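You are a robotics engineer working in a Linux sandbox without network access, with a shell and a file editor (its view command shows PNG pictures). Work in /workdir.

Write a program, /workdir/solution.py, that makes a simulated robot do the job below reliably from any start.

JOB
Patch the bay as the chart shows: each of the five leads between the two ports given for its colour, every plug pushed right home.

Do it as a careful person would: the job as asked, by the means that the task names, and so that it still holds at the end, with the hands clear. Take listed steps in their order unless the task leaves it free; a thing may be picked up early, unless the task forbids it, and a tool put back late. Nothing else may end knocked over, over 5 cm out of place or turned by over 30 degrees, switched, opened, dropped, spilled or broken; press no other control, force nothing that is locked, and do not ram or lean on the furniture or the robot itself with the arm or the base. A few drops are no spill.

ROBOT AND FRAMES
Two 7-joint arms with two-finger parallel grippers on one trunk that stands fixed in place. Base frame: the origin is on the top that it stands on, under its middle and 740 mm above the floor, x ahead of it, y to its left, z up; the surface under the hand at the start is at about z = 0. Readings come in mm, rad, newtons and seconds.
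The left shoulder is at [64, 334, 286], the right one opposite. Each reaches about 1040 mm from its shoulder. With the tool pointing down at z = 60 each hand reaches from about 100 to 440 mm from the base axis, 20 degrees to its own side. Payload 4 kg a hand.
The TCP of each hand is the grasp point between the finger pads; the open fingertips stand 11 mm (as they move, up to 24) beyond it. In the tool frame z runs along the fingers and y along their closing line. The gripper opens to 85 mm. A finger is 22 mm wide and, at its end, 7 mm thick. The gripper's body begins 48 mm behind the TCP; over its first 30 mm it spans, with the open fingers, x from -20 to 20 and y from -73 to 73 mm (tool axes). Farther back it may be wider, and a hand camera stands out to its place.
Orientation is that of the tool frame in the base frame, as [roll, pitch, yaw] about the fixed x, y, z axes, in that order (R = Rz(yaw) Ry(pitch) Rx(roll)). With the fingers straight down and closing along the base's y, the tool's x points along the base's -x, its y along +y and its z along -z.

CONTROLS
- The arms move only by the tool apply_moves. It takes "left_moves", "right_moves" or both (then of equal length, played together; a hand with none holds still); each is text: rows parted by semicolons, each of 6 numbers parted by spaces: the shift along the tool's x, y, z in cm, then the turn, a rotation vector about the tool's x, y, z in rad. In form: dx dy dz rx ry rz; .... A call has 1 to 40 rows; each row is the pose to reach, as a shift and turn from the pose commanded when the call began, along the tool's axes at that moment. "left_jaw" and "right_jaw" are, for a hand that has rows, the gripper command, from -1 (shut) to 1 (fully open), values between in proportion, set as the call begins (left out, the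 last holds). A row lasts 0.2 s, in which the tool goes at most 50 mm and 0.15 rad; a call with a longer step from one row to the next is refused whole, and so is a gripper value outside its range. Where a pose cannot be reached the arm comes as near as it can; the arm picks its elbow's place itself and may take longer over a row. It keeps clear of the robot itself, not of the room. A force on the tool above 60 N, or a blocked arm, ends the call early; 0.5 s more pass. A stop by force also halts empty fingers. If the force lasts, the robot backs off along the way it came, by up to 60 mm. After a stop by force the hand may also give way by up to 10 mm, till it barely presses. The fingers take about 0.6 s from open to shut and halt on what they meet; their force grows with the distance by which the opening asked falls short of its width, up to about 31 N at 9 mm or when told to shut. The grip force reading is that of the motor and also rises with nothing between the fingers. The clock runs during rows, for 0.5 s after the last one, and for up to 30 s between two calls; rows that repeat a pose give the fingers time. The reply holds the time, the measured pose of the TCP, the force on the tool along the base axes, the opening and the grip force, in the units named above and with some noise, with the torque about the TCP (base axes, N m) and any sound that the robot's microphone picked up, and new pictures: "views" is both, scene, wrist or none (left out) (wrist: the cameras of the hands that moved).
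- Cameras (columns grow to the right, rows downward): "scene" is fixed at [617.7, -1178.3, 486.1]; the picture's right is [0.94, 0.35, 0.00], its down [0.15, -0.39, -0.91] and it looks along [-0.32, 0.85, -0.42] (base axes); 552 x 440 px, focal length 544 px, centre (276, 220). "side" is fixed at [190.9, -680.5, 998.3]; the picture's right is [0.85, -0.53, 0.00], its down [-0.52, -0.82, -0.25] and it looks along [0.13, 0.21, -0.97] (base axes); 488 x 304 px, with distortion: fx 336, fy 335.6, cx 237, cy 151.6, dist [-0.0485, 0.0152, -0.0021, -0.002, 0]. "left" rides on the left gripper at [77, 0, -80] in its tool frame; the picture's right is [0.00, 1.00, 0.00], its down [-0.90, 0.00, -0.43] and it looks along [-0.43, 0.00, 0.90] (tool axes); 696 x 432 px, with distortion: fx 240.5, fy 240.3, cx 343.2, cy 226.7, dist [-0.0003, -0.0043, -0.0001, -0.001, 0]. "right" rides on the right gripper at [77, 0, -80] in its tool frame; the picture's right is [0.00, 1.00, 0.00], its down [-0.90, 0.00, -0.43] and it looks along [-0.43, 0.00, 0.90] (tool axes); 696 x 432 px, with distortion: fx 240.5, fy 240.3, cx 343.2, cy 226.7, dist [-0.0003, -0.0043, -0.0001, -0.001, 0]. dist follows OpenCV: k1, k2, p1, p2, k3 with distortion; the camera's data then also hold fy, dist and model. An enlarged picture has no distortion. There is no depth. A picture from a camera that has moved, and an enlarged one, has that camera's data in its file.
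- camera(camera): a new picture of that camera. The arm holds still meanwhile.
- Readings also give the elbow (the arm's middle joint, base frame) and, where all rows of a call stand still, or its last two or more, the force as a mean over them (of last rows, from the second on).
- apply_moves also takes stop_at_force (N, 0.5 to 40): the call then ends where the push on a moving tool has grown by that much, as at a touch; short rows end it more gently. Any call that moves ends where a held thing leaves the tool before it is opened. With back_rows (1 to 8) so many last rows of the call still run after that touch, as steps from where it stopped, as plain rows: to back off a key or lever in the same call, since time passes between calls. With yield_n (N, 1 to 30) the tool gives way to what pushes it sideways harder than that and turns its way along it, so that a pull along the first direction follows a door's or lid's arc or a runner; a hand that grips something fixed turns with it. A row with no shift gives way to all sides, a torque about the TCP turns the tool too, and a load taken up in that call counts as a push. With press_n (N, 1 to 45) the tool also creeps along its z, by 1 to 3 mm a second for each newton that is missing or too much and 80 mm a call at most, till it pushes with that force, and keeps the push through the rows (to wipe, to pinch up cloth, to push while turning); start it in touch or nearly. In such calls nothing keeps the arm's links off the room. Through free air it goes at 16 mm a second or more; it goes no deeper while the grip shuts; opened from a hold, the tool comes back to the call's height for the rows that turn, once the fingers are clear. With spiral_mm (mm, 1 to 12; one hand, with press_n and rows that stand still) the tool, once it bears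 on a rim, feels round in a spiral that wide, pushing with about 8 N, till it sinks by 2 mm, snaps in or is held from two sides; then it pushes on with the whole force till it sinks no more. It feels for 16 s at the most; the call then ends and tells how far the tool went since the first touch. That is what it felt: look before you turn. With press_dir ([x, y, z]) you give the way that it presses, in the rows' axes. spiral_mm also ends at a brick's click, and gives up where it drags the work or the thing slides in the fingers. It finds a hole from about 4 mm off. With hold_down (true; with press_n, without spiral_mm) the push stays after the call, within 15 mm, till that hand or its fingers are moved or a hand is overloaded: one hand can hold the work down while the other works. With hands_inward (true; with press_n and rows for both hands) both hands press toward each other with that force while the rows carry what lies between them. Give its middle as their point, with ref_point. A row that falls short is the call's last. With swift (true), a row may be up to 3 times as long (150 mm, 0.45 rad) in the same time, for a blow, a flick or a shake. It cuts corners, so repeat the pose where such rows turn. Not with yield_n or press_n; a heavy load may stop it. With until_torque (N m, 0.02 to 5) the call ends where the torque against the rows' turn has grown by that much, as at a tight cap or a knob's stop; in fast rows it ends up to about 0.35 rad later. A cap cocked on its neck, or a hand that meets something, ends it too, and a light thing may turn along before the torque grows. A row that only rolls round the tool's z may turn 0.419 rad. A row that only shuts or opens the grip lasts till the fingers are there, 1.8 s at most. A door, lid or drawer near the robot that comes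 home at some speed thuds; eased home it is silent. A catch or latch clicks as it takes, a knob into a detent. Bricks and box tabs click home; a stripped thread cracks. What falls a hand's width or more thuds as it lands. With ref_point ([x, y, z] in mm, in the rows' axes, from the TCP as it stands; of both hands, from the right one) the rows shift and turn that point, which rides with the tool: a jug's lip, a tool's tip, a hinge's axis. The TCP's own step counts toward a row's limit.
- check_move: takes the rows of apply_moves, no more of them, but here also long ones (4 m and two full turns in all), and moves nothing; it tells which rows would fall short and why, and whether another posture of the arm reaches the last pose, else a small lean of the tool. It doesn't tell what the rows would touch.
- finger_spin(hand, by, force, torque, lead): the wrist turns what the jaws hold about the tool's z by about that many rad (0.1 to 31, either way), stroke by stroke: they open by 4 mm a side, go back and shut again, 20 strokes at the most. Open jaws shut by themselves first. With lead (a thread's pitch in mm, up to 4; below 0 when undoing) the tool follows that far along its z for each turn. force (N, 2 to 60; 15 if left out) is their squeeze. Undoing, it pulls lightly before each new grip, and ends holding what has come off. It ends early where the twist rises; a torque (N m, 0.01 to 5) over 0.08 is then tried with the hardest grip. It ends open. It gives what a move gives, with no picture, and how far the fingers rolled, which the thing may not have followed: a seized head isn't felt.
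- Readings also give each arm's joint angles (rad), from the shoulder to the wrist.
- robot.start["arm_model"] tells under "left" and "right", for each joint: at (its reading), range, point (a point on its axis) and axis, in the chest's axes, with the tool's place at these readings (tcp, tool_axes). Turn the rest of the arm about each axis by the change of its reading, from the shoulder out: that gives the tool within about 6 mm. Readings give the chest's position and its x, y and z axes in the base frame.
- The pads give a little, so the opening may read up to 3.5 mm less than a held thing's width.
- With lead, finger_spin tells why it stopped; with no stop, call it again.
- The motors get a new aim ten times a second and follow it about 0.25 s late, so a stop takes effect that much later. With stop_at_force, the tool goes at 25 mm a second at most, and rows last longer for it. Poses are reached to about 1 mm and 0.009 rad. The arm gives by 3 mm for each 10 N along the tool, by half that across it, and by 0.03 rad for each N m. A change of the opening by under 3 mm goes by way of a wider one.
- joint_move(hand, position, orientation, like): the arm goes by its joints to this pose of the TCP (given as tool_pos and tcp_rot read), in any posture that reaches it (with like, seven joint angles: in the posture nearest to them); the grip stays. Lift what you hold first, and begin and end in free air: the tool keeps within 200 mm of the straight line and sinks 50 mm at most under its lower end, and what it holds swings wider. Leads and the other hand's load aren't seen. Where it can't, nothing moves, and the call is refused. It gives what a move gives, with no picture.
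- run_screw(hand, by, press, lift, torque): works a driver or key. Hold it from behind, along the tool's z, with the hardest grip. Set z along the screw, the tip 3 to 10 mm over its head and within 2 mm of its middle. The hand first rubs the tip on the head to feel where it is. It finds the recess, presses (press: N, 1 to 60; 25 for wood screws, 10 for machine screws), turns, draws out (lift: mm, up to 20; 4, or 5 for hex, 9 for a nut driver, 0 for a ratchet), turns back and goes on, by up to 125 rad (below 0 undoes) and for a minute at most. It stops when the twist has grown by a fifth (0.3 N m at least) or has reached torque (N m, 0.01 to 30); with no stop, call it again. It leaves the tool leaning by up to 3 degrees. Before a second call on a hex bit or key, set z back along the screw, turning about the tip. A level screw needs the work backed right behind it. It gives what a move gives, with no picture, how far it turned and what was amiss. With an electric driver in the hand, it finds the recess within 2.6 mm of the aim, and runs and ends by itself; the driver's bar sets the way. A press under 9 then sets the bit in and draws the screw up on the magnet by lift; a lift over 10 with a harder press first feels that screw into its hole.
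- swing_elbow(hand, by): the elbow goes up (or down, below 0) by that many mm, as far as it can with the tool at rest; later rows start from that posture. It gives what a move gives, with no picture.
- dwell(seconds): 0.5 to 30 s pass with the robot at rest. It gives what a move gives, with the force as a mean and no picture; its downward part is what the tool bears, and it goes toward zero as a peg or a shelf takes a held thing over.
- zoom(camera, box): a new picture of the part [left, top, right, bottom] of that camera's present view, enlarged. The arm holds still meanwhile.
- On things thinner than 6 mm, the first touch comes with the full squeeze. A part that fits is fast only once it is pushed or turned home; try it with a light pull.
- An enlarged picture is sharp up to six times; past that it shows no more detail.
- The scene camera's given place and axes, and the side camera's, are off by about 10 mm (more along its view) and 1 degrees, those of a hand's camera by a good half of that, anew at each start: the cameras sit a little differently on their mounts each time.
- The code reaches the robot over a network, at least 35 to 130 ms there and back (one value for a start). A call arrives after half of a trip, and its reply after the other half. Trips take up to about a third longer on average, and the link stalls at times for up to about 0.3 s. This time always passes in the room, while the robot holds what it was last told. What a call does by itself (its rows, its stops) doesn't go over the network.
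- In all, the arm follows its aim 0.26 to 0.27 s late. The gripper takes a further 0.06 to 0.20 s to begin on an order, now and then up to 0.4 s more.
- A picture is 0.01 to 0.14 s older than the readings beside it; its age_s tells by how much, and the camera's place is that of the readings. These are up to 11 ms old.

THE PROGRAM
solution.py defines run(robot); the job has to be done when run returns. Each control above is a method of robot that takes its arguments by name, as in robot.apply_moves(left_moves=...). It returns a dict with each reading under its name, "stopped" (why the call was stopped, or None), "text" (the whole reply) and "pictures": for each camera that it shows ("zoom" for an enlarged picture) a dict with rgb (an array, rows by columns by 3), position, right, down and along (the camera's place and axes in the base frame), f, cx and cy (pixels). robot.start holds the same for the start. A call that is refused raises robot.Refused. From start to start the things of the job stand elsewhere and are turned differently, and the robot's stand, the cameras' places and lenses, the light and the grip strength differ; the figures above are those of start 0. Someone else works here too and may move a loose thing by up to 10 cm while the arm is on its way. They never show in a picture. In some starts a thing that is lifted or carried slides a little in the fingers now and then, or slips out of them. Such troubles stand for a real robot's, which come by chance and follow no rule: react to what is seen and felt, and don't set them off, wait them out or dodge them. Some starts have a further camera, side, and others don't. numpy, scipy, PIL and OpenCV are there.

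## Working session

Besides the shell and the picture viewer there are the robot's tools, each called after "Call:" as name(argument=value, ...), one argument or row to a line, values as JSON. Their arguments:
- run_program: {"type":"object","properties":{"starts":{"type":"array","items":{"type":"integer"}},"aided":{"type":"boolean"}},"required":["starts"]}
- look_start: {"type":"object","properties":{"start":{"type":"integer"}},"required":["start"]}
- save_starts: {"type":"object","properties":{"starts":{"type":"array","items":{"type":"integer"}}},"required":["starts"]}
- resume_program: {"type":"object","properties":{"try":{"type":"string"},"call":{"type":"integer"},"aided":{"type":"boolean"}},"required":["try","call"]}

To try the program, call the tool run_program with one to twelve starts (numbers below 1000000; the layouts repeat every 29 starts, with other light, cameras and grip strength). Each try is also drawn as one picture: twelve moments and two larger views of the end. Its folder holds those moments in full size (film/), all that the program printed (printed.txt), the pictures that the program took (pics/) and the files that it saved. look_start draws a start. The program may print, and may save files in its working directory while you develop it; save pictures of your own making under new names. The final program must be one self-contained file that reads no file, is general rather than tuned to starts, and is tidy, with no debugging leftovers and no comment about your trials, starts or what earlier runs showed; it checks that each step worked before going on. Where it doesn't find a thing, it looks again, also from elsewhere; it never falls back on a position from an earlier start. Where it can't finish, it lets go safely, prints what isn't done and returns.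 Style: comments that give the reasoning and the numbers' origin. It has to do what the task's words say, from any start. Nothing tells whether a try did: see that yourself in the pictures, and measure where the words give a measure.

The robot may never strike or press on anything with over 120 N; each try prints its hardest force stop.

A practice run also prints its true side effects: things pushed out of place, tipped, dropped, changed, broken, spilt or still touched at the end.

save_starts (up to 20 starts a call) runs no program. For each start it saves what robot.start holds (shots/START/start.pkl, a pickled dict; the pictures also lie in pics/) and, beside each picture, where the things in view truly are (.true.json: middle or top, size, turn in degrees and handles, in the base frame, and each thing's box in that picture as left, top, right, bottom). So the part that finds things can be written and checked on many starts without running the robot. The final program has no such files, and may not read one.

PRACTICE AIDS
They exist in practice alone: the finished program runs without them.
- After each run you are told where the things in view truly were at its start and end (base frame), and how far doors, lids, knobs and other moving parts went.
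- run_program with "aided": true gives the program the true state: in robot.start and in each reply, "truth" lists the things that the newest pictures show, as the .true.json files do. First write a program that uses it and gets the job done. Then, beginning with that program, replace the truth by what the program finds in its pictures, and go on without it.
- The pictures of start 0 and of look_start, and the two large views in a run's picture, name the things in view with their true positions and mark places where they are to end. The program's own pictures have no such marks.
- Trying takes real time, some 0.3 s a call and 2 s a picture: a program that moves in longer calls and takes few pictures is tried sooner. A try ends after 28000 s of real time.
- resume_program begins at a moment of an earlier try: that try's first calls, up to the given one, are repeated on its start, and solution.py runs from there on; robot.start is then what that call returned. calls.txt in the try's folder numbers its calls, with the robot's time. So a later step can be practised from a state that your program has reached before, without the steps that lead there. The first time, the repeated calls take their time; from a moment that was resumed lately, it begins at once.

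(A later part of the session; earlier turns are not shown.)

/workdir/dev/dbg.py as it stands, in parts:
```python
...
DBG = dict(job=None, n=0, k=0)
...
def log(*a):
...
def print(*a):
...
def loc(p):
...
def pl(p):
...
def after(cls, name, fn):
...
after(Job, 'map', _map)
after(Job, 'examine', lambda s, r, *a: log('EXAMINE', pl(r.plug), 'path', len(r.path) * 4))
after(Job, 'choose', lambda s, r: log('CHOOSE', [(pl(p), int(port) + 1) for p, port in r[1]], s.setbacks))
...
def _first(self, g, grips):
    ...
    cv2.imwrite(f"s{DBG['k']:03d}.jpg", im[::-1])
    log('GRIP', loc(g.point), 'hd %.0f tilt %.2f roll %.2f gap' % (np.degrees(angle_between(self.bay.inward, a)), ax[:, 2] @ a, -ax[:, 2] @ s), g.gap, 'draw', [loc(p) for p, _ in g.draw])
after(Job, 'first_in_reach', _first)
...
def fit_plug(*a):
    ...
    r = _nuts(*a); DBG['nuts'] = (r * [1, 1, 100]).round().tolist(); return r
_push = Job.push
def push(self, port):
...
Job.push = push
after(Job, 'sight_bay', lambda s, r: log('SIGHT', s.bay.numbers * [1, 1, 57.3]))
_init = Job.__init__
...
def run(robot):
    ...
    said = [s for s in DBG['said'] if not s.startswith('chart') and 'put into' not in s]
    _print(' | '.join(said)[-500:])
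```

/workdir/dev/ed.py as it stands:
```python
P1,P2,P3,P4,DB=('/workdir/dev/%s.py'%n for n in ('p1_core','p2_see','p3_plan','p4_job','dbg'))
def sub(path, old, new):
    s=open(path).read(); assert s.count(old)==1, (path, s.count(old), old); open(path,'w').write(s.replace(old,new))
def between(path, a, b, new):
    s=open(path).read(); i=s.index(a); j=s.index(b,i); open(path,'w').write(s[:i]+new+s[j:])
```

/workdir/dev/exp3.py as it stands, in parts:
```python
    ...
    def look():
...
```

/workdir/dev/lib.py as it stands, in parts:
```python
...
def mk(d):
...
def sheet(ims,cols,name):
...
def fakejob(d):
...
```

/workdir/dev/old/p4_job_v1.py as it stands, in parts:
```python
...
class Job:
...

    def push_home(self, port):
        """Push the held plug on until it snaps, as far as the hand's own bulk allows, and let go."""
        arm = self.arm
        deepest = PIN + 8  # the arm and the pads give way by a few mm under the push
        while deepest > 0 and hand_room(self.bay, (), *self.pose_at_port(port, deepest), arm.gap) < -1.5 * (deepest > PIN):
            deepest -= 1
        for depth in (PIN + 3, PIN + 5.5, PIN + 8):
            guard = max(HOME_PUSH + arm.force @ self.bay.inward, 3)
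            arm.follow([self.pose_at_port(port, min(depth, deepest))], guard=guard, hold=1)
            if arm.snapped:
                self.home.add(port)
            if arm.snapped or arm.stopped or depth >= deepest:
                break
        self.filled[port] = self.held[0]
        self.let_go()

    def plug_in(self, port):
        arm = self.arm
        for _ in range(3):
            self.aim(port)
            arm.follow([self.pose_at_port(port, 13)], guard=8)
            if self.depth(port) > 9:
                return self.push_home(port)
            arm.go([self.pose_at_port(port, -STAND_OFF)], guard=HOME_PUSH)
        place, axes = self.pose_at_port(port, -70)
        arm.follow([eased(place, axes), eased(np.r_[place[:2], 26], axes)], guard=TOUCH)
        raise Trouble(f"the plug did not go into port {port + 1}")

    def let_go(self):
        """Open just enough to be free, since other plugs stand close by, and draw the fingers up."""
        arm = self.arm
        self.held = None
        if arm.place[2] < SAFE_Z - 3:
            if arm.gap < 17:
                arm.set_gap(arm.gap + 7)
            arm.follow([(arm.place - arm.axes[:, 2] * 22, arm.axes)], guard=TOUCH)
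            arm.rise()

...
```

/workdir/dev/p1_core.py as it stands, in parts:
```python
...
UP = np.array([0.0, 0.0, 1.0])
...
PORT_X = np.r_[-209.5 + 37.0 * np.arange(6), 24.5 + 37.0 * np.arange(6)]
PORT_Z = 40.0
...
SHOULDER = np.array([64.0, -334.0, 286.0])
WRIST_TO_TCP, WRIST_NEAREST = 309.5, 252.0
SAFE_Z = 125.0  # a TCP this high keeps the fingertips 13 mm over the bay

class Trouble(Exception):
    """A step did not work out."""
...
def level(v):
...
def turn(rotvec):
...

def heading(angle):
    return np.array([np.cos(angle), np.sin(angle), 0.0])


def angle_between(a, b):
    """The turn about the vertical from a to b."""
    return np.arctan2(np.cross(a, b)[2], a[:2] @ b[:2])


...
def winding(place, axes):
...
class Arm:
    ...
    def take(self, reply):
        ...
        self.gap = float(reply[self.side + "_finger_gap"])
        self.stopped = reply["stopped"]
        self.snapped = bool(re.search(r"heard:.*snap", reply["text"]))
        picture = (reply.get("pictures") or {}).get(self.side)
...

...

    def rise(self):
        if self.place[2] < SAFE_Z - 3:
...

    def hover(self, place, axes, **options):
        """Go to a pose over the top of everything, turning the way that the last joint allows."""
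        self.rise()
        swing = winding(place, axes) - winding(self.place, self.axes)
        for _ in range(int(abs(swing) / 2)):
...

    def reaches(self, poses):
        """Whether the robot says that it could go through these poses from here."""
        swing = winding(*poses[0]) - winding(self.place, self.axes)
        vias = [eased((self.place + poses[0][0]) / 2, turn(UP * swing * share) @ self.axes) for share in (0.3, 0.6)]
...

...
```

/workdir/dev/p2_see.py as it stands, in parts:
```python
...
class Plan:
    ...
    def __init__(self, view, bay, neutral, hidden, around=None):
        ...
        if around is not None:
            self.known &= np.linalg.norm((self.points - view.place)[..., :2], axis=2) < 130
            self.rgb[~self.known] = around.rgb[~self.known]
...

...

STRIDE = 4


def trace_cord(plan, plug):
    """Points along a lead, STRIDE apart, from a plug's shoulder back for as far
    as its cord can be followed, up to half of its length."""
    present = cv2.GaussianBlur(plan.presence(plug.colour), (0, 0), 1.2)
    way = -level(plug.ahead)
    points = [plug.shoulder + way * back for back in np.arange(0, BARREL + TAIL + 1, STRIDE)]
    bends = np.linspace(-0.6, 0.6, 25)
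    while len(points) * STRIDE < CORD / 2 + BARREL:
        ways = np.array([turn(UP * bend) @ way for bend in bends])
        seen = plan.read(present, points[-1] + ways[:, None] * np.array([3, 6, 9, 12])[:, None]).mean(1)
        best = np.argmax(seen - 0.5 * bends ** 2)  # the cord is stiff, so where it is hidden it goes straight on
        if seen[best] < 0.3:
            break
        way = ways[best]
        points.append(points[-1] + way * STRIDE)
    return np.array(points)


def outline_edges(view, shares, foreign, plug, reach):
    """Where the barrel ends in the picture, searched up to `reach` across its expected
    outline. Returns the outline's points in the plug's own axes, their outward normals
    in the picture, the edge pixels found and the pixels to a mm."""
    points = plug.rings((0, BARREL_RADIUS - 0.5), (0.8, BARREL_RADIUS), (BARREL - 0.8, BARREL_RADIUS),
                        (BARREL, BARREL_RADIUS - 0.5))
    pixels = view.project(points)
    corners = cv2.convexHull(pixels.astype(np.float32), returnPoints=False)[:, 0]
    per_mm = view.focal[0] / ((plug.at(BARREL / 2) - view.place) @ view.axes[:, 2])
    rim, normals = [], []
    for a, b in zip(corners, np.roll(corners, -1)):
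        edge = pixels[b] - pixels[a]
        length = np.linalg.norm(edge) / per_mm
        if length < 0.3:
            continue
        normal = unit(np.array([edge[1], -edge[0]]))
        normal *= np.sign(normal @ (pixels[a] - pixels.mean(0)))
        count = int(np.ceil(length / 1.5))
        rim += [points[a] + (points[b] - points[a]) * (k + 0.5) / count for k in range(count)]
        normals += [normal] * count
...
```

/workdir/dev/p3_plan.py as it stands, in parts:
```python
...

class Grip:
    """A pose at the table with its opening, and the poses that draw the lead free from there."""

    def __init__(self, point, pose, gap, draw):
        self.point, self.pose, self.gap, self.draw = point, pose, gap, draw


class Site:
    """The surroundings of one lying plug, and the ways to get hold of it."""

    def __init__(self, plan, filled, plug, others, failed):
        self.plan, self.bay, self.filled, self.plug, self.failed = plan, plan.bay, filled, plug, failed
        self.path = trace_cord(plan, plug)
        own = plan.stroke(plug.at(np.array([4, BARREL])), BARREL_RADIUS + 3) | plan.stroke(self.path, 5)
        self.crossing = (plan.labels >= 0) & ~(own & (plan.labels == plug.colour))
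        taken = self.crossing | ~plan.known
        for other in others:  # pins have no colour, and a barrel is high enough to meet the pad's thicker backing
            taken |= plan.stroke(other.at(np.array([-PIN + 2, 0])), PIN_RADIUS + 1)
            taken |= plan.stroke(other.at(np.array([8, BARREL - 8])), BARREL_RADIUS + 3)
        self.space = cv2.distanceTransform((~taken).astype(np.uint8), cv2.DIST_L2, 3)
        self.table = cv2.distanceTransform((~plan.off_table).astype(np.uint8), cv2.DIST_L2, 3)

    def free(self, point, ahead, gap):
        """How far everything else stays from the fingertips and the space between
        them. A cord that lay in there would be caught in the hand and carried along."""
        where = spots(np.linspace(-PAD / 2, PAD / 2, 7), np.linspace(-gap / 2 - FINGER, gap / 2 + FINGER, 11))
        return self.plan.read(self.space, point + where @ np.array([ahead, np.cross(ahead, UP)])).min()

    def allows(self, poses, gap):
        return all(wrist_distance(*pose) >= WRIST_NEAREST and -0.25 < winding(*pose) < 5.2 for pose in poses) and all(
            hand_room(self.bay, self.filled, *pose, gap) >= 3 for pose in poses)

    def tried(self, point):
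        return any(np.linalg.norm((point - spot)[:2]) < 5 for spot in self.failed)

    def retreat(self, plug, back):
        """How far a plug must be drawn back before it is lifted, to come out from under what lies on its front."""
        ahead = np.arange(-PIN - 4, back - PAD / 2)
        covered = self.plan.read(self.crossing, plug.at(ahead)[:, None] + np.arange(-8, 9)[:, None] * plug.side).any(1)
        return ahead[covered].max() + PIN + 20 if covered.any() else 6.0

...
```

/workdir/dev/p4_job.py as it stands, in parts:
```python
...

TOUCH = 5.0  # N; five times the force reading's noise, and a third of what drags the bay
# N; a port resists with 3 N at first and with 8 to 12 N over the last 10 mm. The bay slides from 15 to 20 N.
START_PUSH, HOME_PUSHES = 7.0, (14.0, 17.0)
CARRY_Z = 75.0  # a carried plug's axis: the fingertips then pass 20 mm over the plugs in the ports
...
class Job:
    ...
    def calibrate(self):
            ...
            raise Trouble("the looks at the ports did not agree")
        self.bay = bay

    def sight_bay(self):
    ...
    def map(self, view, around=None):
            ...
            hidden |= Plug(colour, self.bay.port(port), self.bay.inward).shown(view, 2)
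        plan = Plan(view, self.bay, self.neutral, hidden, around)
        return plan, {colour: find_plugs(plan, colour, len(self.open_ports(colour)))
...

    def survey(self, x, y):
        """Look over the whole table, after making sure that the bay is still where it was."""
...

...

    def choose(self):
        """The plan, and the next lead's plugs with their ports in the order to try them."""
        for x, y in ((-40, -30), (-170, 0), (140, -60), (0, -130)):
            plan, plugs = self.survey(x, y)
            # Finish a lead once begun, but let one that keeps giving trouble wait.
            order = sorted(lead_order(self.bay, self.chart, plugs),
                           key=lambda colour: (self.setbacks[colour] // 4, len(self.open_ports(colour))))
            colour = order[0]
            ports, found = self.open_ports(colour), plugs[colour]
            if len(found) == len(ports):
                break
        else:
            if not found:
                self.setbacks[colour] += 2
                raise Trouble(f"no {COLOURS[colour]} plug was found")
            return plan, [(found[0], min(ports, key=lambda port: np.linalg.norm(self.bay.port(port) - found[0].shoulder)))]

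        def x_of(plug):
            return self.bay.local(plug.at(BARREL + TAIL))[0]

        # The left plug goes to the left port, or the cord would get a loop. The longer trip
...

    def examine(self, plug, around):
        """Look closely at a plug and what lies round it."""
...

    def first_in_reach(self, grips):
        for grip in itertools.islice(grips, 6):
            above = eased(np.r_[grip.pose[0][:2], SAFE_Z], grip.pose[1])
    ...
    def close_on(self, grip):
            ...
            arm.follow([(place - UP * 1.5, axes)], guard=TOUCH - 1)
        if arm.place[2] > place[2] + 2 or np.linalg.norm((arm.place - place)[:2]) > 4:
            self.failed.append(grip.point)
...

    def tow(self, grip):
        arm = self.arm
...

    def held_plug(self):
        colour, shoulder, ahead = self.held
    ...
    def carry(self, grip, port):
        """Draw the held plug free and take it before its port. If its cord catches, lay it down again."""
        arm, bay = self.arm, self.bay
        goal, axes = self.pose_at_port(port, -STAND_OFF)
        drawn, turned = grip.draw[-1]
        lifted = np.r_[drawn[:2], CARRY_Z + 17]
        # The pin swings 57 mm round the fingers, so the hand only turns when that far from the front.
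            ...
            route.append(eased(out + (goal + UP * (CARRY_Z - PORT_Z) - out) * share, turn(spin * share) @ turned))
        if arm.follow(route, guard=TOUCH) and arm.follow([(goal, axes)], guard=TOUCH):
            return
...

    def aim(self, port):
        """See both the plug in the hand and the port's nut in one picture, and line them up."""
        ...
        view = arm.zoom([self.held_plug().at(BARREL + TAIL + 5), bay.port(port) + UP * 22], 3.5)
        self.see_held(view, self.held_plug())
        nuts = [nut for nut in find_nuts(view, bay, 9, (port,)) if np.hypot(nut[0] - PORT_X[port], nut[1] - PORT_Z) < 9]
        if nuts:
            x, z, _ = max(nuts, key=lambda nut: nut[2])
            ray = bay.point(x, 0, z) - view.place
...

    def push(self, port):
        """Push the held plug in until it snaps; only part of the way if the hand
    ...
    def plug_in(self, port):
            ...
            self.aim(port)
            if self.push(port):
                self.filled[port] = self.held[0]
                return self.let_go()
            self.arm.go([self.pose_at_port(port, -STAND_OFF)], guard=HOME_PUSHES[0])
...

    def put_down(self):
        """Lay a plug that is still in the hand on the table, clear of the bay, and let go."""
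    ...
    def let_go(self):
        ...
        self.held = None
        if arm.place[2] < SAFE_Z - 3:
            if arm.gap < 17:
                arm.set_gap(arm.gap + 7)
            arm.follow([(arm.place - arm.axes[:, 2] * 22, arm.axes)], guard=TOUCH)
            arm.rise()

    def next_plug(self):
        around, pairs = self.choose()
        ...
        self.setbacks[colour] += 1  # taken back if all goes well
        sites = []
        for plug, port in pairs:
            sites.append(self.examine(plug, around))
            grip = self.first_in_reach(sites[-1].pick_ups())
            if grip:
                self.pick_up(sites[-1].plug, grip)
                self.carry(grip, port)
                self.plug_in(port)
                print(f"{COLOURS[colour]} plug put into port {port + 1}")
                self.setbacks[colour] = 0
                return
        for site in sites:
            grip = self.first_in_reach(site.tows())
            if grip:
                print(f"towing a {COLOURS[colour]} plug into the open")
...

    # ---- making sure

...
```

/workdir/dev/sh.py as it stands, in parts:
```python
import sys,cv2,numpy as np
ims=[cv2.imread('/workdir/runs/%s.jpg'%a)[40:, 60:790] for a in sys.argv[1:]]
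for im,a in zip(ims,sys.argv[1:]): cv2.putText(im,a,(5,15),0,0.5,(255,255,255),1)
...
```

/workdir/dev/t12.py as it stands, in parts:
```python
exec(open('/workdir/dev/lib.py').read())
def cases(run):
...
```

View /workdir/pics/a.png

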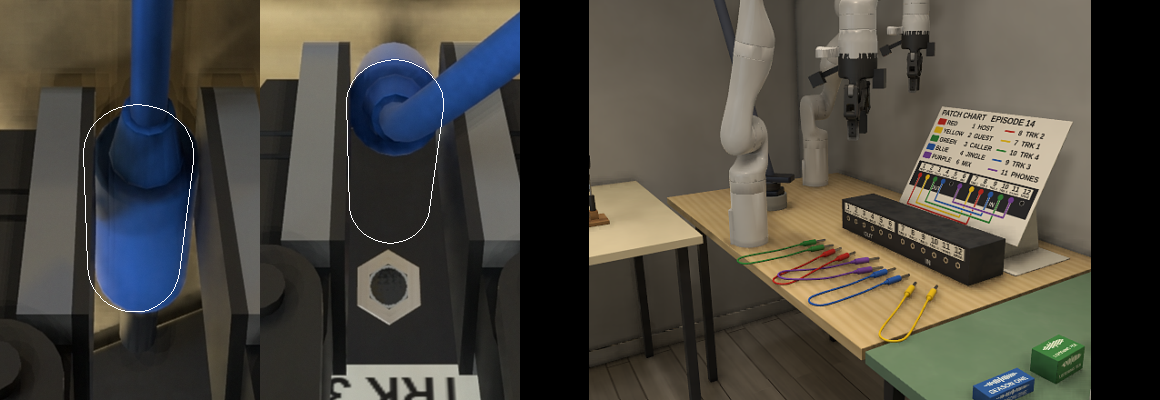

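```bash
cd /workdir; for n in p1_core p2_see p3_plan p4_job; do cp dev/$n.py dev/old/${n}_v2.py; done; python - <<'E'
exec(open('/workdir/dev/ed.py').read())
# ---------------- p1: winding from the joint reading
sub(P1,"""        self.stopped = reply["stopped"]
""","""        # The last joint reads about 2.85 less than the winding, which tells whether the hand is a whole turn further.
        self.winding = winding(self.place, self.axes)
        self.winding += 2 * np.pi * round((reply[self.side + "_joint angles"][6] + 2.85 - self.winding) / (2 * np.pi))
        self.stopped = reply["stopped"]
""")
sub(P1,"swing = winding(place, axes) - winding(self.place, self.axes)","swing = winding(place, axes) - self.winding")
sub(P1,"swing = winding(*poses[0]) - winding(self.place, self.axes)","swing = winding(*poses[0]) - self.winding")
sub(P1,"""def heading(angle):
    return np.array([np.cos(angle), np.sin(angle), 0.0])
""","""def heading(angle):
    return np.stack([np.cos(angle), np.sin(angle), np.zeros_like(angle, float)], -1)
""")
sub(P1,"""    return np.arctan2(np.cross(a, b)[2], a[:2] @ b[:2])
""","""    return np.arctan2(np.cross(a, b)[..., 2], np.sum((a * b)[..., :2], -1))


def apart(a, b):
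    \"\"\"The distance as seen from above.\"\"\"
    return np.linalg.norm((a - b)[..., :2], axis=-1)
""")
between(P1,"    def rise(self):","    def hover(",'''    def rise(self, first=()):
        """Go up to the safe height. A taut cord clings to the rubber pads and would drag the
        bay along, so wherever something pulls, the hand gives way to it and sinks a little."""
        for _ in range(6):
            if self.place[2] > SAFE_Z - 3 and np.linalg.norm(self.force) < 3.5:
                return
            if np.linalg.norm(self.force[:2]) > 2:
                self.follow([(self.place + level(self.force) * 15 - UP * np.clip(self.place[2] - 45, 0, 30), self.axes)],
                            guard=2 * TOUCH)
                first = ()
            place = first[-1][0] if first else self.place
            self.follow([*first, eased(np.r_[place[:2], max(place[2], SAFE_Z)], self.axes)], guard=TOUCH - 1)
            first = ()

''')
sub(P1,"""SAFE_Z = 125.0""","""TOUCH = 5.0  # N; five times the force reading's noise, and a third of what drags the bay
SAFE_Z = 125.0""")
sub(P4,"""TOUCH = 5.0  # N; five times the force reading's noise, and a third of what drags the bay
""","")

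# ---------------- p2: tracing
sub(P2,"""        self.bay = bay
        self.points""","""        self.bay, self.around = bay, around
        self.points""")
sub(P2,"np.linalg.norm((self.points - view.place)[..., :2], axis=2) < 130","apart(self.points, view.place) < 130")
between(P2,"STRIDE = 4","def outline_edges",'''STRIDE = 4


def trace_cord(plan, colour, start, way, length):
    """Points STRIDE apart along the smoothest line of a colour that leaves `start`
    this way, for as far as it shows. The likeliest 150 lines are followed at a time."""
    present = cv2.GaussianBlur(plan.presence(colour), (0, 0), 1.0)
    bends = np.linspace(-0.45, 0.45, 9)  # the tightest bend of a cord has a radius of about 10 mm
    lines, angles, scores = start[None, None], np.arctan2(way[1:2], way[:1]), np.zeros(1)
    best = (0, lines[0])
    for _ in range(int(length / STRIDE)):
        parents = np.repeat(np.arange(len(lines)), len(bends))
        angles = (angles[:, None] + bends).ravel()
        ends = lines[parents, -1] + STRIDE * heading(angles)
        seen = plan.read(present, ends)
        seen[(apart(lines[parents, :-6], ends[:, None]) < 5).any(1)] = 0.3  # a line gains nothing by doubling back
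        scores = (scores[:, None] - 1.5 * bends ** 2).ravel() + seen - 0.53
        order = np.argsort(-scores)
        cells = np.round(np.c_[ends[:, :2] / 1.5, angles / 0.15]) @ [1e7, 1e3, 1]
        keep = order[np.sort(np.unique(cells[order], return_index=True)[1])[:150]]
        lines, angles, scores = np.concatenate([lines[parents[keep]], ends[keep, None]], 1), angles[keep], scores[keep]
        if scores[0] > best[0]:
            best = (scores[0], lines[0])
    return best[1]


def trace_lead(plan, plug):
    """Points STRIDE apart along a lead, from a plug's shoulder back. The cord is followed
    in the survey, which has no seams, and then drawn onto its place in a close look."""
    way = -level(plug.ahead)
    path = plug.shoulder + np.outer(np.arange(0, BARREL + TAIL, STRIDE), way)
    path = np.r_[path, trace_cord(plan.around or plan, plug.colour, path[-1] + way * STRIDE, way, 0.7 * CORD)]
    if plan.around:
        ridge = cv2.GaussianBlur((plan.labels == plug.colour).astype(np.float32), (0, 0), 2.5)
        shifts = np.arange(-12, 12.1, 0.5)
        lines = path[:, None] + np.cross(np.gradient(path, axis=0) / STRIDE, UP)[:, None] * shifts[:, None]
        path = lines[np.arange(len(path)), np.argmax(plan.read(ridge, lines) - 0.0015 * shifts ** 2, 1)]
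    return path


def find_far_plug(plan, colour, tail, way):
    """The loose plug of a lead whose cord leaves a seated one at `tail`, as a list. If
    it is too well hidden to be found as a plug, the cord's end is taken for it."""
    path = trace_cord(plan, colour, tail, way, CORD + TAIL + BARREL)
    plugs = [plug for plug in find_plugs(plan, colour, 3) if apart(plug.at(BARREL / 2), tail) > 45]
    if len(path) * STRIDE > 0.7 * CORD:
        at_end = [plug for plug in plugs if plug.score > 1.25 or apart(plug.at(BARREL / 2), path[-1]) < 45]
        return at_end[:1] or [Plug(colour, path[-1], level(path[-1] - path[-10]))]
    return plugs[:1]


''')

# ---------------- p3: the site
between(P3,"class Grip:","ENDOFFILE" if 0 else "class Grip:","")
s=open(P3).read(); s=s[:s.index("class Grip:")]+'''class Grip:
    """A pose at the table with its opening, and the poses that draw the lead free from there."""

    def __init__(self, cost, point, pose, gap, draw):
        self.cost, self.point, self.pose, self.gap, self.draw = cost, point, pose, gap, draw


def distances(mask):
    return cv2.distanceTransform((~mask).astype(np.uint8), cv2.DIST_L2, 3)


def lack(value, wanted):
    return np.maximum(wanted - value, 0)


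class Site:
    """The surroundings of one loose plug and its cord, and the ways to get hold of them."""

    def __init__(self, plan, filled, plug, others, failed):
        self.plan, self.bay, self.filled, self.plug, self.failed = plan, plan.bay, filled, plug, failed
        self.path = trace_lead(plan, plug)
        own = plan.stroke(self.path[1:9], BARREL_RADIUS + 3) | plan.stroke(self.path, 5)
        foreign = (plan.labels >= 0) & (plan.labels != plug.colour)
        self.crossing = foreign | ((plan.labels == plug.colour) & ~own)
        self.strung = foreign & np.isin(plan.labels, list(filled.values()))  # cords that hang from the bay
        taken = foreign | ~plan.known
        for other in others:  # pins have no colour, and a barrel is high enough to meet the pad's thicker backing
            taken |= plan.stroke(other.at(np.array([-PIN + 2, 0])), PIN_RADIUS + 1)
            taken |= plan.stroke(other.at(np.array([8, BARREL - 8])), BARREL_RADIUS + 3)
        self.space, self.clear = distances(taken | self.crossing), distances(taken | plan.off_table)
        self.table = distances(plan.off_table)

    def under_fingers(self, image, point, ahead, gap, drawn=0.0):
        """An image's values at the fingertips and between them, also on their way if they are drawn back."""
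        where = spots(np.arange(-PAD / 2 - drawn, PAD / 2 + 1, 2), np.linspace(-gap / 2 - FINGER, gap / 2 + FINGER, 11))
        return self.plan.read(image, point + where @ np.array([ahead, np.cross(ahead, UP)]))

    def free(self, point, ahead, gap):
        """How far everything else stays from the fingers. A cord that lay between them would be carried along."""
        if any(apart(point, spot) < 5 for spot in self.failed):
            return 0.0
        return self.under_fingers(self.space, point, ahead, gap).min()

    def allows(self, poses, gap):
        windings = np.array([winding(*pose) for pose in poses])
        return (windings.min() > -0.25 and windings.max() < 5.0 and np.abs(np.diff(windings)).max() < 2.6
                and all(wrist_distance(*pose) >= WRIST_NEAREST and hand_room(self.bay, self.filled, *pose, gap) >= 3
                        for pose in poses))

    def retreat(self, back):
        """How far the plug must be drawn back to come out from under what crosses it before the fingers."""
        ahead = np.arange(-PIN - 10, back - PAD / 2)
        band = self.plug.at(ahead)[:, None] + np.arange(-3, 4)[:, None] * self.plug.side
        covered = self.plan.read(self.crossing, band).mean(1) > 0.4
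        return ahead[covered].max() + PIN + 20 if covered.any() else 0.0

    def pick_ups(self):
        """Grips from which the plug can go straight into a port, the best first. With the pads 27 mm
        behind the shoulder they hold 18 mm of the barrel, and the knuckles stay off the bay when it is home."""
        plug, ahead, grips = self.plug, level(self.plug.ahead), []
        if plug.score < 0.4 or abs(angle_between(self.bay.inward, ahead)) > 2.3:
            return []
        for back in range(9, 31, 3):
            point = plug.at(back)
            free, retreat = self.free(point, ahead, PLUG_GAP), self.retreat(back)
            if free < 1.5:
                continue
            # Drawn 7 mm high, the fingertips pass over cords on the table; one that hangs from the bay needs 50 mm.
            if retreat and self.under_fingers(self.strung, point, ahead, 2 * BARREL_RADIUS + 6, retreat + 4).any():
                draw = [UP * 50, UP * 60 - ahead * (retreat + 25)]
            else:
                draw = [UP * 7 - ahead * retreat]
            for tilt, roll in LEANS:
                place, axes = grip_pose(point, grip_axes(ahead, tilt, roll), PLUG_GAP, max(0.8, point[2] - 14))
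                poses = [(place + shift, axes) for shift in (0, *draw)]
                # A port holds a plug that is half in, so that it can be gripped afresh for the rest of the way.
                if deepest(axes.T @ (plug.shoulder - place), axes.T @ ahead) >= PIN / 2 and self.allows(poses, PLUG_GAP):
                    cost = abs(back - 25) / 10 + 3 * abs(tilt - 0.08) + 6 * abs(roll) + lack(free, 7) / 3 + len(draw)
                    grips.append(Grip(cost, point, poses[0], PLUG_GAP, poses[1:]))
                    break
        return sorted(grips, key=lambda grip: grip.cost)

    def landings(self):
        """Places all over the table for the plug's shoulder, its headings there, and how awkward each would be."""
        x, y, yaw = (a.ravel() for a in np.meshgrid(np.arange(-330, 260, 12), np.arange(-330, -70, 12), np.arange(-1.4, 1.9, 0.2)))
        shoulders = self.bay.origin + np.c_[x, y, 0 * x] @ self.bay.axes.T
        aheads = heading(yaw + np.pi / 2) @ self.bay.axes.T

        def clear(*backs):
            return np.min([self.plan.read(self.clear, shoulders - aheads * back) for back in backs], 0)

        # The fingers need 20 mm beside the barrel's axis, and a plug lands up to 20 mm off.
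        costs = lack(clear(10, 25, 40), 40) / 4 + lack(clear(-30, -10, 60), 25) / 6
        costs += 8 * lack(angle_between(shoulders - SHOULDER, aheads), 0.3) + lack(apart(shoulders - aheads * 25, SHOULDER), 280) / 25
        costs += apart(shoulders, self.plug.shoulder) / 150 + 0.5 * np.abs(angle_between(self.plug.ahead, aheads))
        return shoulders, aheads, costs

    def shifts(self, near=None):
        """Grips anywhere along the lead that lift the plug out and lay it down in a better place, the best first."""
        shoulders, aheads, landing_costs = self.landings()
        seated = [self.bay.port(port) - self.bay.inward * (BARREL + TAIL)
                  for port, colour in self.filled.items() if colour == self.plug.colour]
        grips = []
        for index in range(4, len(self.path) - 3, 2):
            point, ahead, back = self.path[index], level(self.path[index - 3] - self.path[index + 3]), index * STRIDE
            gap = PLUG_GAP if back < BARREL + TAIL + PAD / 2 else CORD_GAP
            free = self.free(point, ahead, gap)
            if (free < 1 or self.plan.read(self.plan.labels, point) != self.plug.colour or self.plan.read(self.table, point) < 10
                    or (near is not None and apart(point, near) > 40)):
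                continue
            # The plug hangs from the fingers, touches down with its pin and trails behind as the hand sinks.
            ends = shoulders - aheads * back
            heights = np.full(len(ends), max(back + 15.0, 55.0))
            costs = landing_costs + lack(self.plan.read(self.table, ends), 20) / 2 + lack(apart(ends, SHOULDER), 230) / 15
            for tail in seated:  # 45 mm of the cord go into its bends
                rest, span = CORD + TAIL + BARREL - back - 45, np.maximum(apart(ends, tail), apart(point, tail))
                heights = np.clip(PORT_Z + np.sqrt(np.maximum(rest ** 2 - span ** 2, 0)), 55, heights)
                costs += lack(heights, back) / 25 + lack(rest, apart(ends, tail))
            best = int(np.argmin(costs))
            # Where the rest of the cord runs under a finished lead, lifting it would take that one along.
            threaded = min(self.plan.read(self.strung, self.path[index:]).sum(), 3)
            covered = gap == PLUG_GAP and self.retreat(back) > 0
            cost = costs[best] + back / 50 + lack(free, 8) / 2.5 + 0.6 * threaded + 2 * covered
            spin = turn(UP * angle_between(ahead, aheads[best]))
            for (tilt, roll), sense in itertools.product(LEANS, (1, -1)):
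                if gap == CORD_GAP and abs(roll) > 0.1:  # the higher pad would miss a cord
                    continue
                place, axes = grip_pose(point, grip_axes(sense * ahead, tilt, roll), gap)
                end = ends[best] + spin @ (place - point) + UP * (point[2] + (4 if back < BARREL else 10))
                draw = [eased(place + (UP - 0.25 * ahead) * heights[best], axes),
                        eased(end + UP * heights[best] + aheads[best] * 0.3 * back, spin @ axes), eased(end, spin @ axes)]
                if self.allows([(place, axes), *draw], gap):
                    grips.append(Grip(cost + 2 * abs(tilt - 0.08) + 4 * abs(roll), point, (place, axes), gap, draw))
                    break
        return sorted(grips, key=lambda grip: grip.cost)
'''
open(P3,'w').write(s)

# ---------------- p4
between(P4,"        plan = Plan(view, self.bay","    def survey(",'''        plan, plugs = Plan(view, self.bay, self.neutral, hidden, around), {}
        for colour, ports in self.chart.items():
            seated = [port for port in ports if port in self.filled]
            if len(seated) == 1 and around is None:
                tail = self.bay.port(seated[0]) - self.bay.inward * (BARREL + TAIL)
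                tail = view.place + (tail - view.place) * (BARREL_RADIUS - view.place[2]) / (PORT_Z - view.place[2])
                plugs[colour] = find_far_plug(plan, colour, tail, -self.bay.inward)
            elif len(seated) < 2:
                plugs[colour] = find_plugs(plan, colour, 2)
        plan.plugs = [plug for lead in plugs.values() for plug in lead]
        return plan, plugs

''')
between(P4,"    def choose(self):","        def x_of(plug):",'''    def choose(self):
        """The plan, and the next lead's plugs with their ports in the order to try them."""
        viewpoints = [(-40, -30), (-170, -10), (60, -110), (140, -40)]
        first = sum(self.setbacks.values()) // 3  # from elsewhere after a few setbacks
        for k in range(first, first + len(viewpoints)):
            plan, plugs = self.survey(*viewpoints[k % len(viewpoints)])
            # Finish a lead once begun, but let one that keeps giving trouble wait.
            order = sorted(lead_order(self.bay, self.chart, plugs),
                           key=lambda colour: (self.setbacks[colour] // 6, len(self.open_ports(colour))))
            colour = order[0]
            ports, found = self.open_ports(colour), plugs[colour]
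            if len(found) == len(ports):
                break
        else:
            if not found:
                self.setbacks[colour] += 3
                raise Trouble(f"no {COLOURS[colour]} plug was found")
            return plan, [(found[0], min(ports, key=lambda port: apart(self.bay.port(port), found[0].shoulder)))]

''')
between(P4,"    def examine(self, plug, around):","    def first_in_reach",'''    def site(self, plan, plug):
        others = [other for other in plan.plugs if other.colour != plug.colour or apart(other.at(17), plug.at(17)) > 10]
        return Site(plan, self.filled, plug, others, self.failed)

    def examine(self, plug, around):
        """Look closely at a plug and what lies round it. Returns None if no plug shows there."""
        plan, plugs = self.map(self.look_down_on(plug.at(30)), around)
        near = [other for other in plugs[plug.colour] if apart(other.at(17), plug.at(17)) < 25]
        if not near:
            return None
        found = min(near, key=lambda other: apart(other.at(17), plug.at(17)))
        return self.site(plan, fit_plug(self.arm.zoom(found.at(17), 3), self.neutral, [found], (5, 5, 1.5, 0.2, 0.03)))

''')
sub(P4,"for grip in itertools.islice(grips, 6):","for grip in grips[:6]:")
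sub(P4,"np.linalg.norm((arm.place - place)[:2]) > 4:","apart(arm.place, place) > 4:")
between(P4,"    def tow(self, grip):","    def held_plug",'''    def lead_through(self, grip, route):
        """Take what the hand has gripped along a route. If its cord catches, bring it back."""
        arm = self.arm
        if arm.follow(route, guard=TOUCH):
            return
        if arm.gap < 1.5:
            raise Trouble("the lead slipped out of the fingers")
        route = [grip.pose, *route]
        on_way = np.argmin([np.linalg.norm(arm.place - a) + np.linalg.norm(arm.place - b) - np.linalg.norm(b - a)
                            for (a, _), (b, _) in zip(route, route[1:])])
        arm.follow([*route[on_way:0:-1], (grip.pose[0] + UP * 5, grip.pose[1])], guard=TOUCH + 2)
        self.failed.append(grip.point)
        raise Trouble("the cord caught on something")

    def shift(self, plugs, around):
        """Lift one of these plugs out by its cord and lay it down in the open."""
        colour = COLOURS[plugs[0].colour]
        options = [(grip, plug) for plug in plugs for grip in self.site(around, plug).shifts()[:1]]
        if not options:
            raise Trouble(f"there is no way to get hold of a {colour} plug")
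        rough, plug = min(options, key=lambda option: option[0].cost)
        plan, _ = self.map(self.look_down_on(rough.point), around)
        grip = self.first_in_reach(self.site(plan, plug).shifts(rough.point))
        if not grip:
            self.failed += [rough.point + self.bay.axes @ (x, y, 0) for x in (-6, 0, 6) for y in (-6, 0, 6)]
            raise Trouble(f"there is no room for the fingers on that part of the {colour} lead")
        print(f"moving a {colour} plug into the open")
        self.close_on(grip)
        if self.arm.gap < 1.5:
            self.failed.append(grip.point)
            raise Trouble("the fingers closed on nothing")
        self.lead_through(grip, grip.draw)
        self.let_go()
        self.failed.clear()

''')
between(P4,"        if arm.follow(route, guard=TOUCH) and arm.follow([(goal","    def aim(",'''        self.lead_through(grip, [*route, (goal, axes)])

''')
sub(P4,"""and take it before its port. If its cord catches, lay it down again.\"\"\"
        arm, bay = self.arm, self.bay
""","""and take it before its port.\"\"\"
        bay = self.bay
""")
sub(P4,"lifted = np.r_[drawn[:2], CARRY_Z + 17]","lifted = np.r_[drawn[:2], max(CARRY_Z + 17, drawn[2])]")
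between(P4,"    def push(self, port):","    def put_down(",'''    def push_home(self, port):
        """Push the held plug on until it snaps, and let go."""
        arm = self.arm
        for force in HOME_PUSHES:
            arm.press(self.bay.inward, force)
            if arm.snapped:
                self.home.add(port)
                break
            self.bay_in_doubt = True
            if self.depth(port) > PIN + 4:  # then it is the bay or the grip that gives way
                break
        self.let_go()

    def plug_in(self, port):
        arm = self.arm
        for _ in range(3):
            self.aim(port)
            arm.press(self.bay.inward, START_PUSH)
            if 3 < self.depth(port) < PIN / 2:  # a second push starts without the strain of the first
                arm.press(self.bay.inward, START_PUSH)
            if self.depth(port) > 10:
                break
            arm.go([self.pose_at_port(port, -STAND_OFF)], guard=HOME_PUSHES[0])
        else:
            self.bay_in_doubt = True
            raise Trouble(f"the plug did not go into port {port + 1}")
        self.filled[port] = self.held[0]
        if arm.snapped:
            self.home.add(port)
        elif deepest(*self.held[1:]) > PIN + 1.5:
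            # A plug that is held a little askew jams. Let loose for a moment, it lines up with the port.
            arm.set_gap(arm.gap + 5)
            arm.set_gap(0)
            return self.push_home(port)
        self.let_go()

''')
sub(P4,"START_PUSH, HOME_PUSHES = 7.0,","START_PUSH, HOME_PUSHES = 8.0,")
sub(P4,"""        self.see_held(view, self.held_plug())
""","""        self.see_held(view, self.held_plug())
        if deepest(*self.held[1:]) < 12:
            raise Trouble("the plug has slid too far in the fingers")
""")
between(P4,"        if arm.place[2] < SAFE_Z - 3:\n            if arm.gap < 17","    def next_plug",'''        if arm.gap < 17:
            arm.set_gap(max(arm.gap + 7, CORD_GAP))
        arm.rise([(arm.place - arm.axes[:, 2] * 22, arm.axes)])

''')
between(P4,"        sites = []\n","    # ---- making sure",'''        for plug, port in pairs:
            site = self.examine(plug, around)
            grip = site and self.first_in_reach(site.pick_ups())
            if grip:
                self.pick_up(site.plug, grip)
                self.carry(grip, port)
                self.plug_in(port)
                print(f"{COLOURS[colour]} plug put into port {port + 1}")
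                self.setbacks[colour], self.failed = 0, []
                return
        self.shift([plug for plug, _ in pairs], around)

''')
sub(P4,"""        self.push(port)
        self.let_go()
""","""        self.push_home(port)
""")
between(DB,"_push = Job.push","after(Job, 'sight_bay'",'''def _press(self, r, way, force):
    j = DBG['job']; t = loc(j.held_plug().at(-30)); port = int(np.argmin(abs(PORT_X - t[0])))
    log('PRESSED', port + 1, force, 'tip', t - [PORT_X[port], 0, PORT_Z], 'room %.0f' % deepest(*j.held[1:]), 'SNAP' if self.snapped else '-')
after(Arm, 'press', _press)
''')
sub(DB,"log('EXAMINE', pl(r.plug), 'path', len(r.path) * 4))","log('EXAMINE', r and pl(r.plug), 'path', r and len(r.path) * 4))")
sub(DB,"'draw', [loc(p) for p, _ in g.draw])","'cost %.1f draw' % g.cost, [loc(p).round().tolist() for p, _ in g.draw])")
sub(DB,"[-500:])","[-700:].replace(' into the open', '').replace('there is ', '').replace('the ', ''))")
E
cat > dev/t16.py <<'E'
# offline: traces and planned shifts on survey dumps
exec(open('/workdir/dev/lib.py').read())
ims=[]
for a in sys.argv[1:]:
    f,c=a.split(':'); c=int(c)
    d=pickle.load(open(glob.glob('/workdir/runs/'+f+'*.pkl')[0],'rb')); j=fakejob(d); t=time.time()
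    plan,plugs=j.map(mk(d['view'])); im=plan.rgb[...,::-1].copy(); im[~plan.known]//=2
    L=lambda pts,col,w=1,cl=False: cv2.polylines(im,[plan.pixels(np.array(pts))],cl,col,w)
    for p in plan.plugs: L(p.at(np.array([-30,0])),(255,255,255))
    for p in plugs[c]:
        s=j.site(plan,p); L(s.path,(0,0,0)); gs=s.shifts()
        print(f,COLOURS[c],j.bay.local(p.shoulder).round(),'%.2f'%p.score,len(gs),'grips',['%.1f'%g.cost for g in gs[:3]],'t %.1f'%(time.time()-t))
        if gs:
            g=gs[0]; L([g.pose[0]]+[q for q,_ in g.draw],(255,255,0)); e,R=g.draw[-1]
            k=int(np.argmin(apart(s.path,g.point))); ah=level(s.path[k-3]-s.path[k+3]); la=level(R@g.pose[1].T@ah)
            L([e,e+la*(k*4+30)],(255,0,255)); L([e+la*(k*4-34),e+la*k*4],(255,0,255),5); cv2.circle(im,tuple(plan.pixels(g.point).tolist()),8,(0,0,0),1)
            print('    s',k*4,'h %.0f'%g.draw[0][0][2],'wind %.1f %.1f'%(winding(*g.pose),winding(e,R)))
    im=im[::-1][80:,90:780].copy(); cv2.putText(im,a,(5,15),0,0.5,(255,255,255),1); ims.append(im)
sheet(ims,2,'a.png')
E
python dev/t16.py 010_start68/d031:1 010_start68/d051:1 010_start83/d040:3 010_start83/d033:3 010_start60/d026:3 010_start70/d043:1
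```

```text
010_start68/d031 yellow [  12. -151.    7.] 0.87 0 grips [] t 0.9
010_start68/d051 yellow [  65. -110.    7.] 1.32 0 grips [] t 1.1
010_start83/d040 blue [ 118. -167.    7.] 1.24 0 grips [] t 0.8
010_start83/d033 blue [  78. -162.    7.] 1.22 6 grips ['2.0', '2.1', '2.2'] t 0.7
    s 72 h 112 wind 1.5 1.7
010_start83/d033 blue [  68. -157.    7.] 1.20 12 grips ['2.0', '2.2', '2.4'] t 0.9
    s 72 h 112 wind 1.2 1.5
010_start60/d026 blue [195. -34.   7.] 1.15 18 grips ['3.9', '4.1', '4.1'] t 1.3
    s 56 h 96 wind 0.2 0.5
010_start70/d043 yellow [200. -82.   7.] 1.50 34 grips ['0.9', '1.0', '1.1'] t 1.1
    s 32 h 80 wind 0.9 0.9
010_start70/d043 yellow [157. -65.   7.] 1.45 20 grips ['3.7', '3.9', '4.0'] t 1.3
    s 152 h 192 wind 1.0 1.3
```

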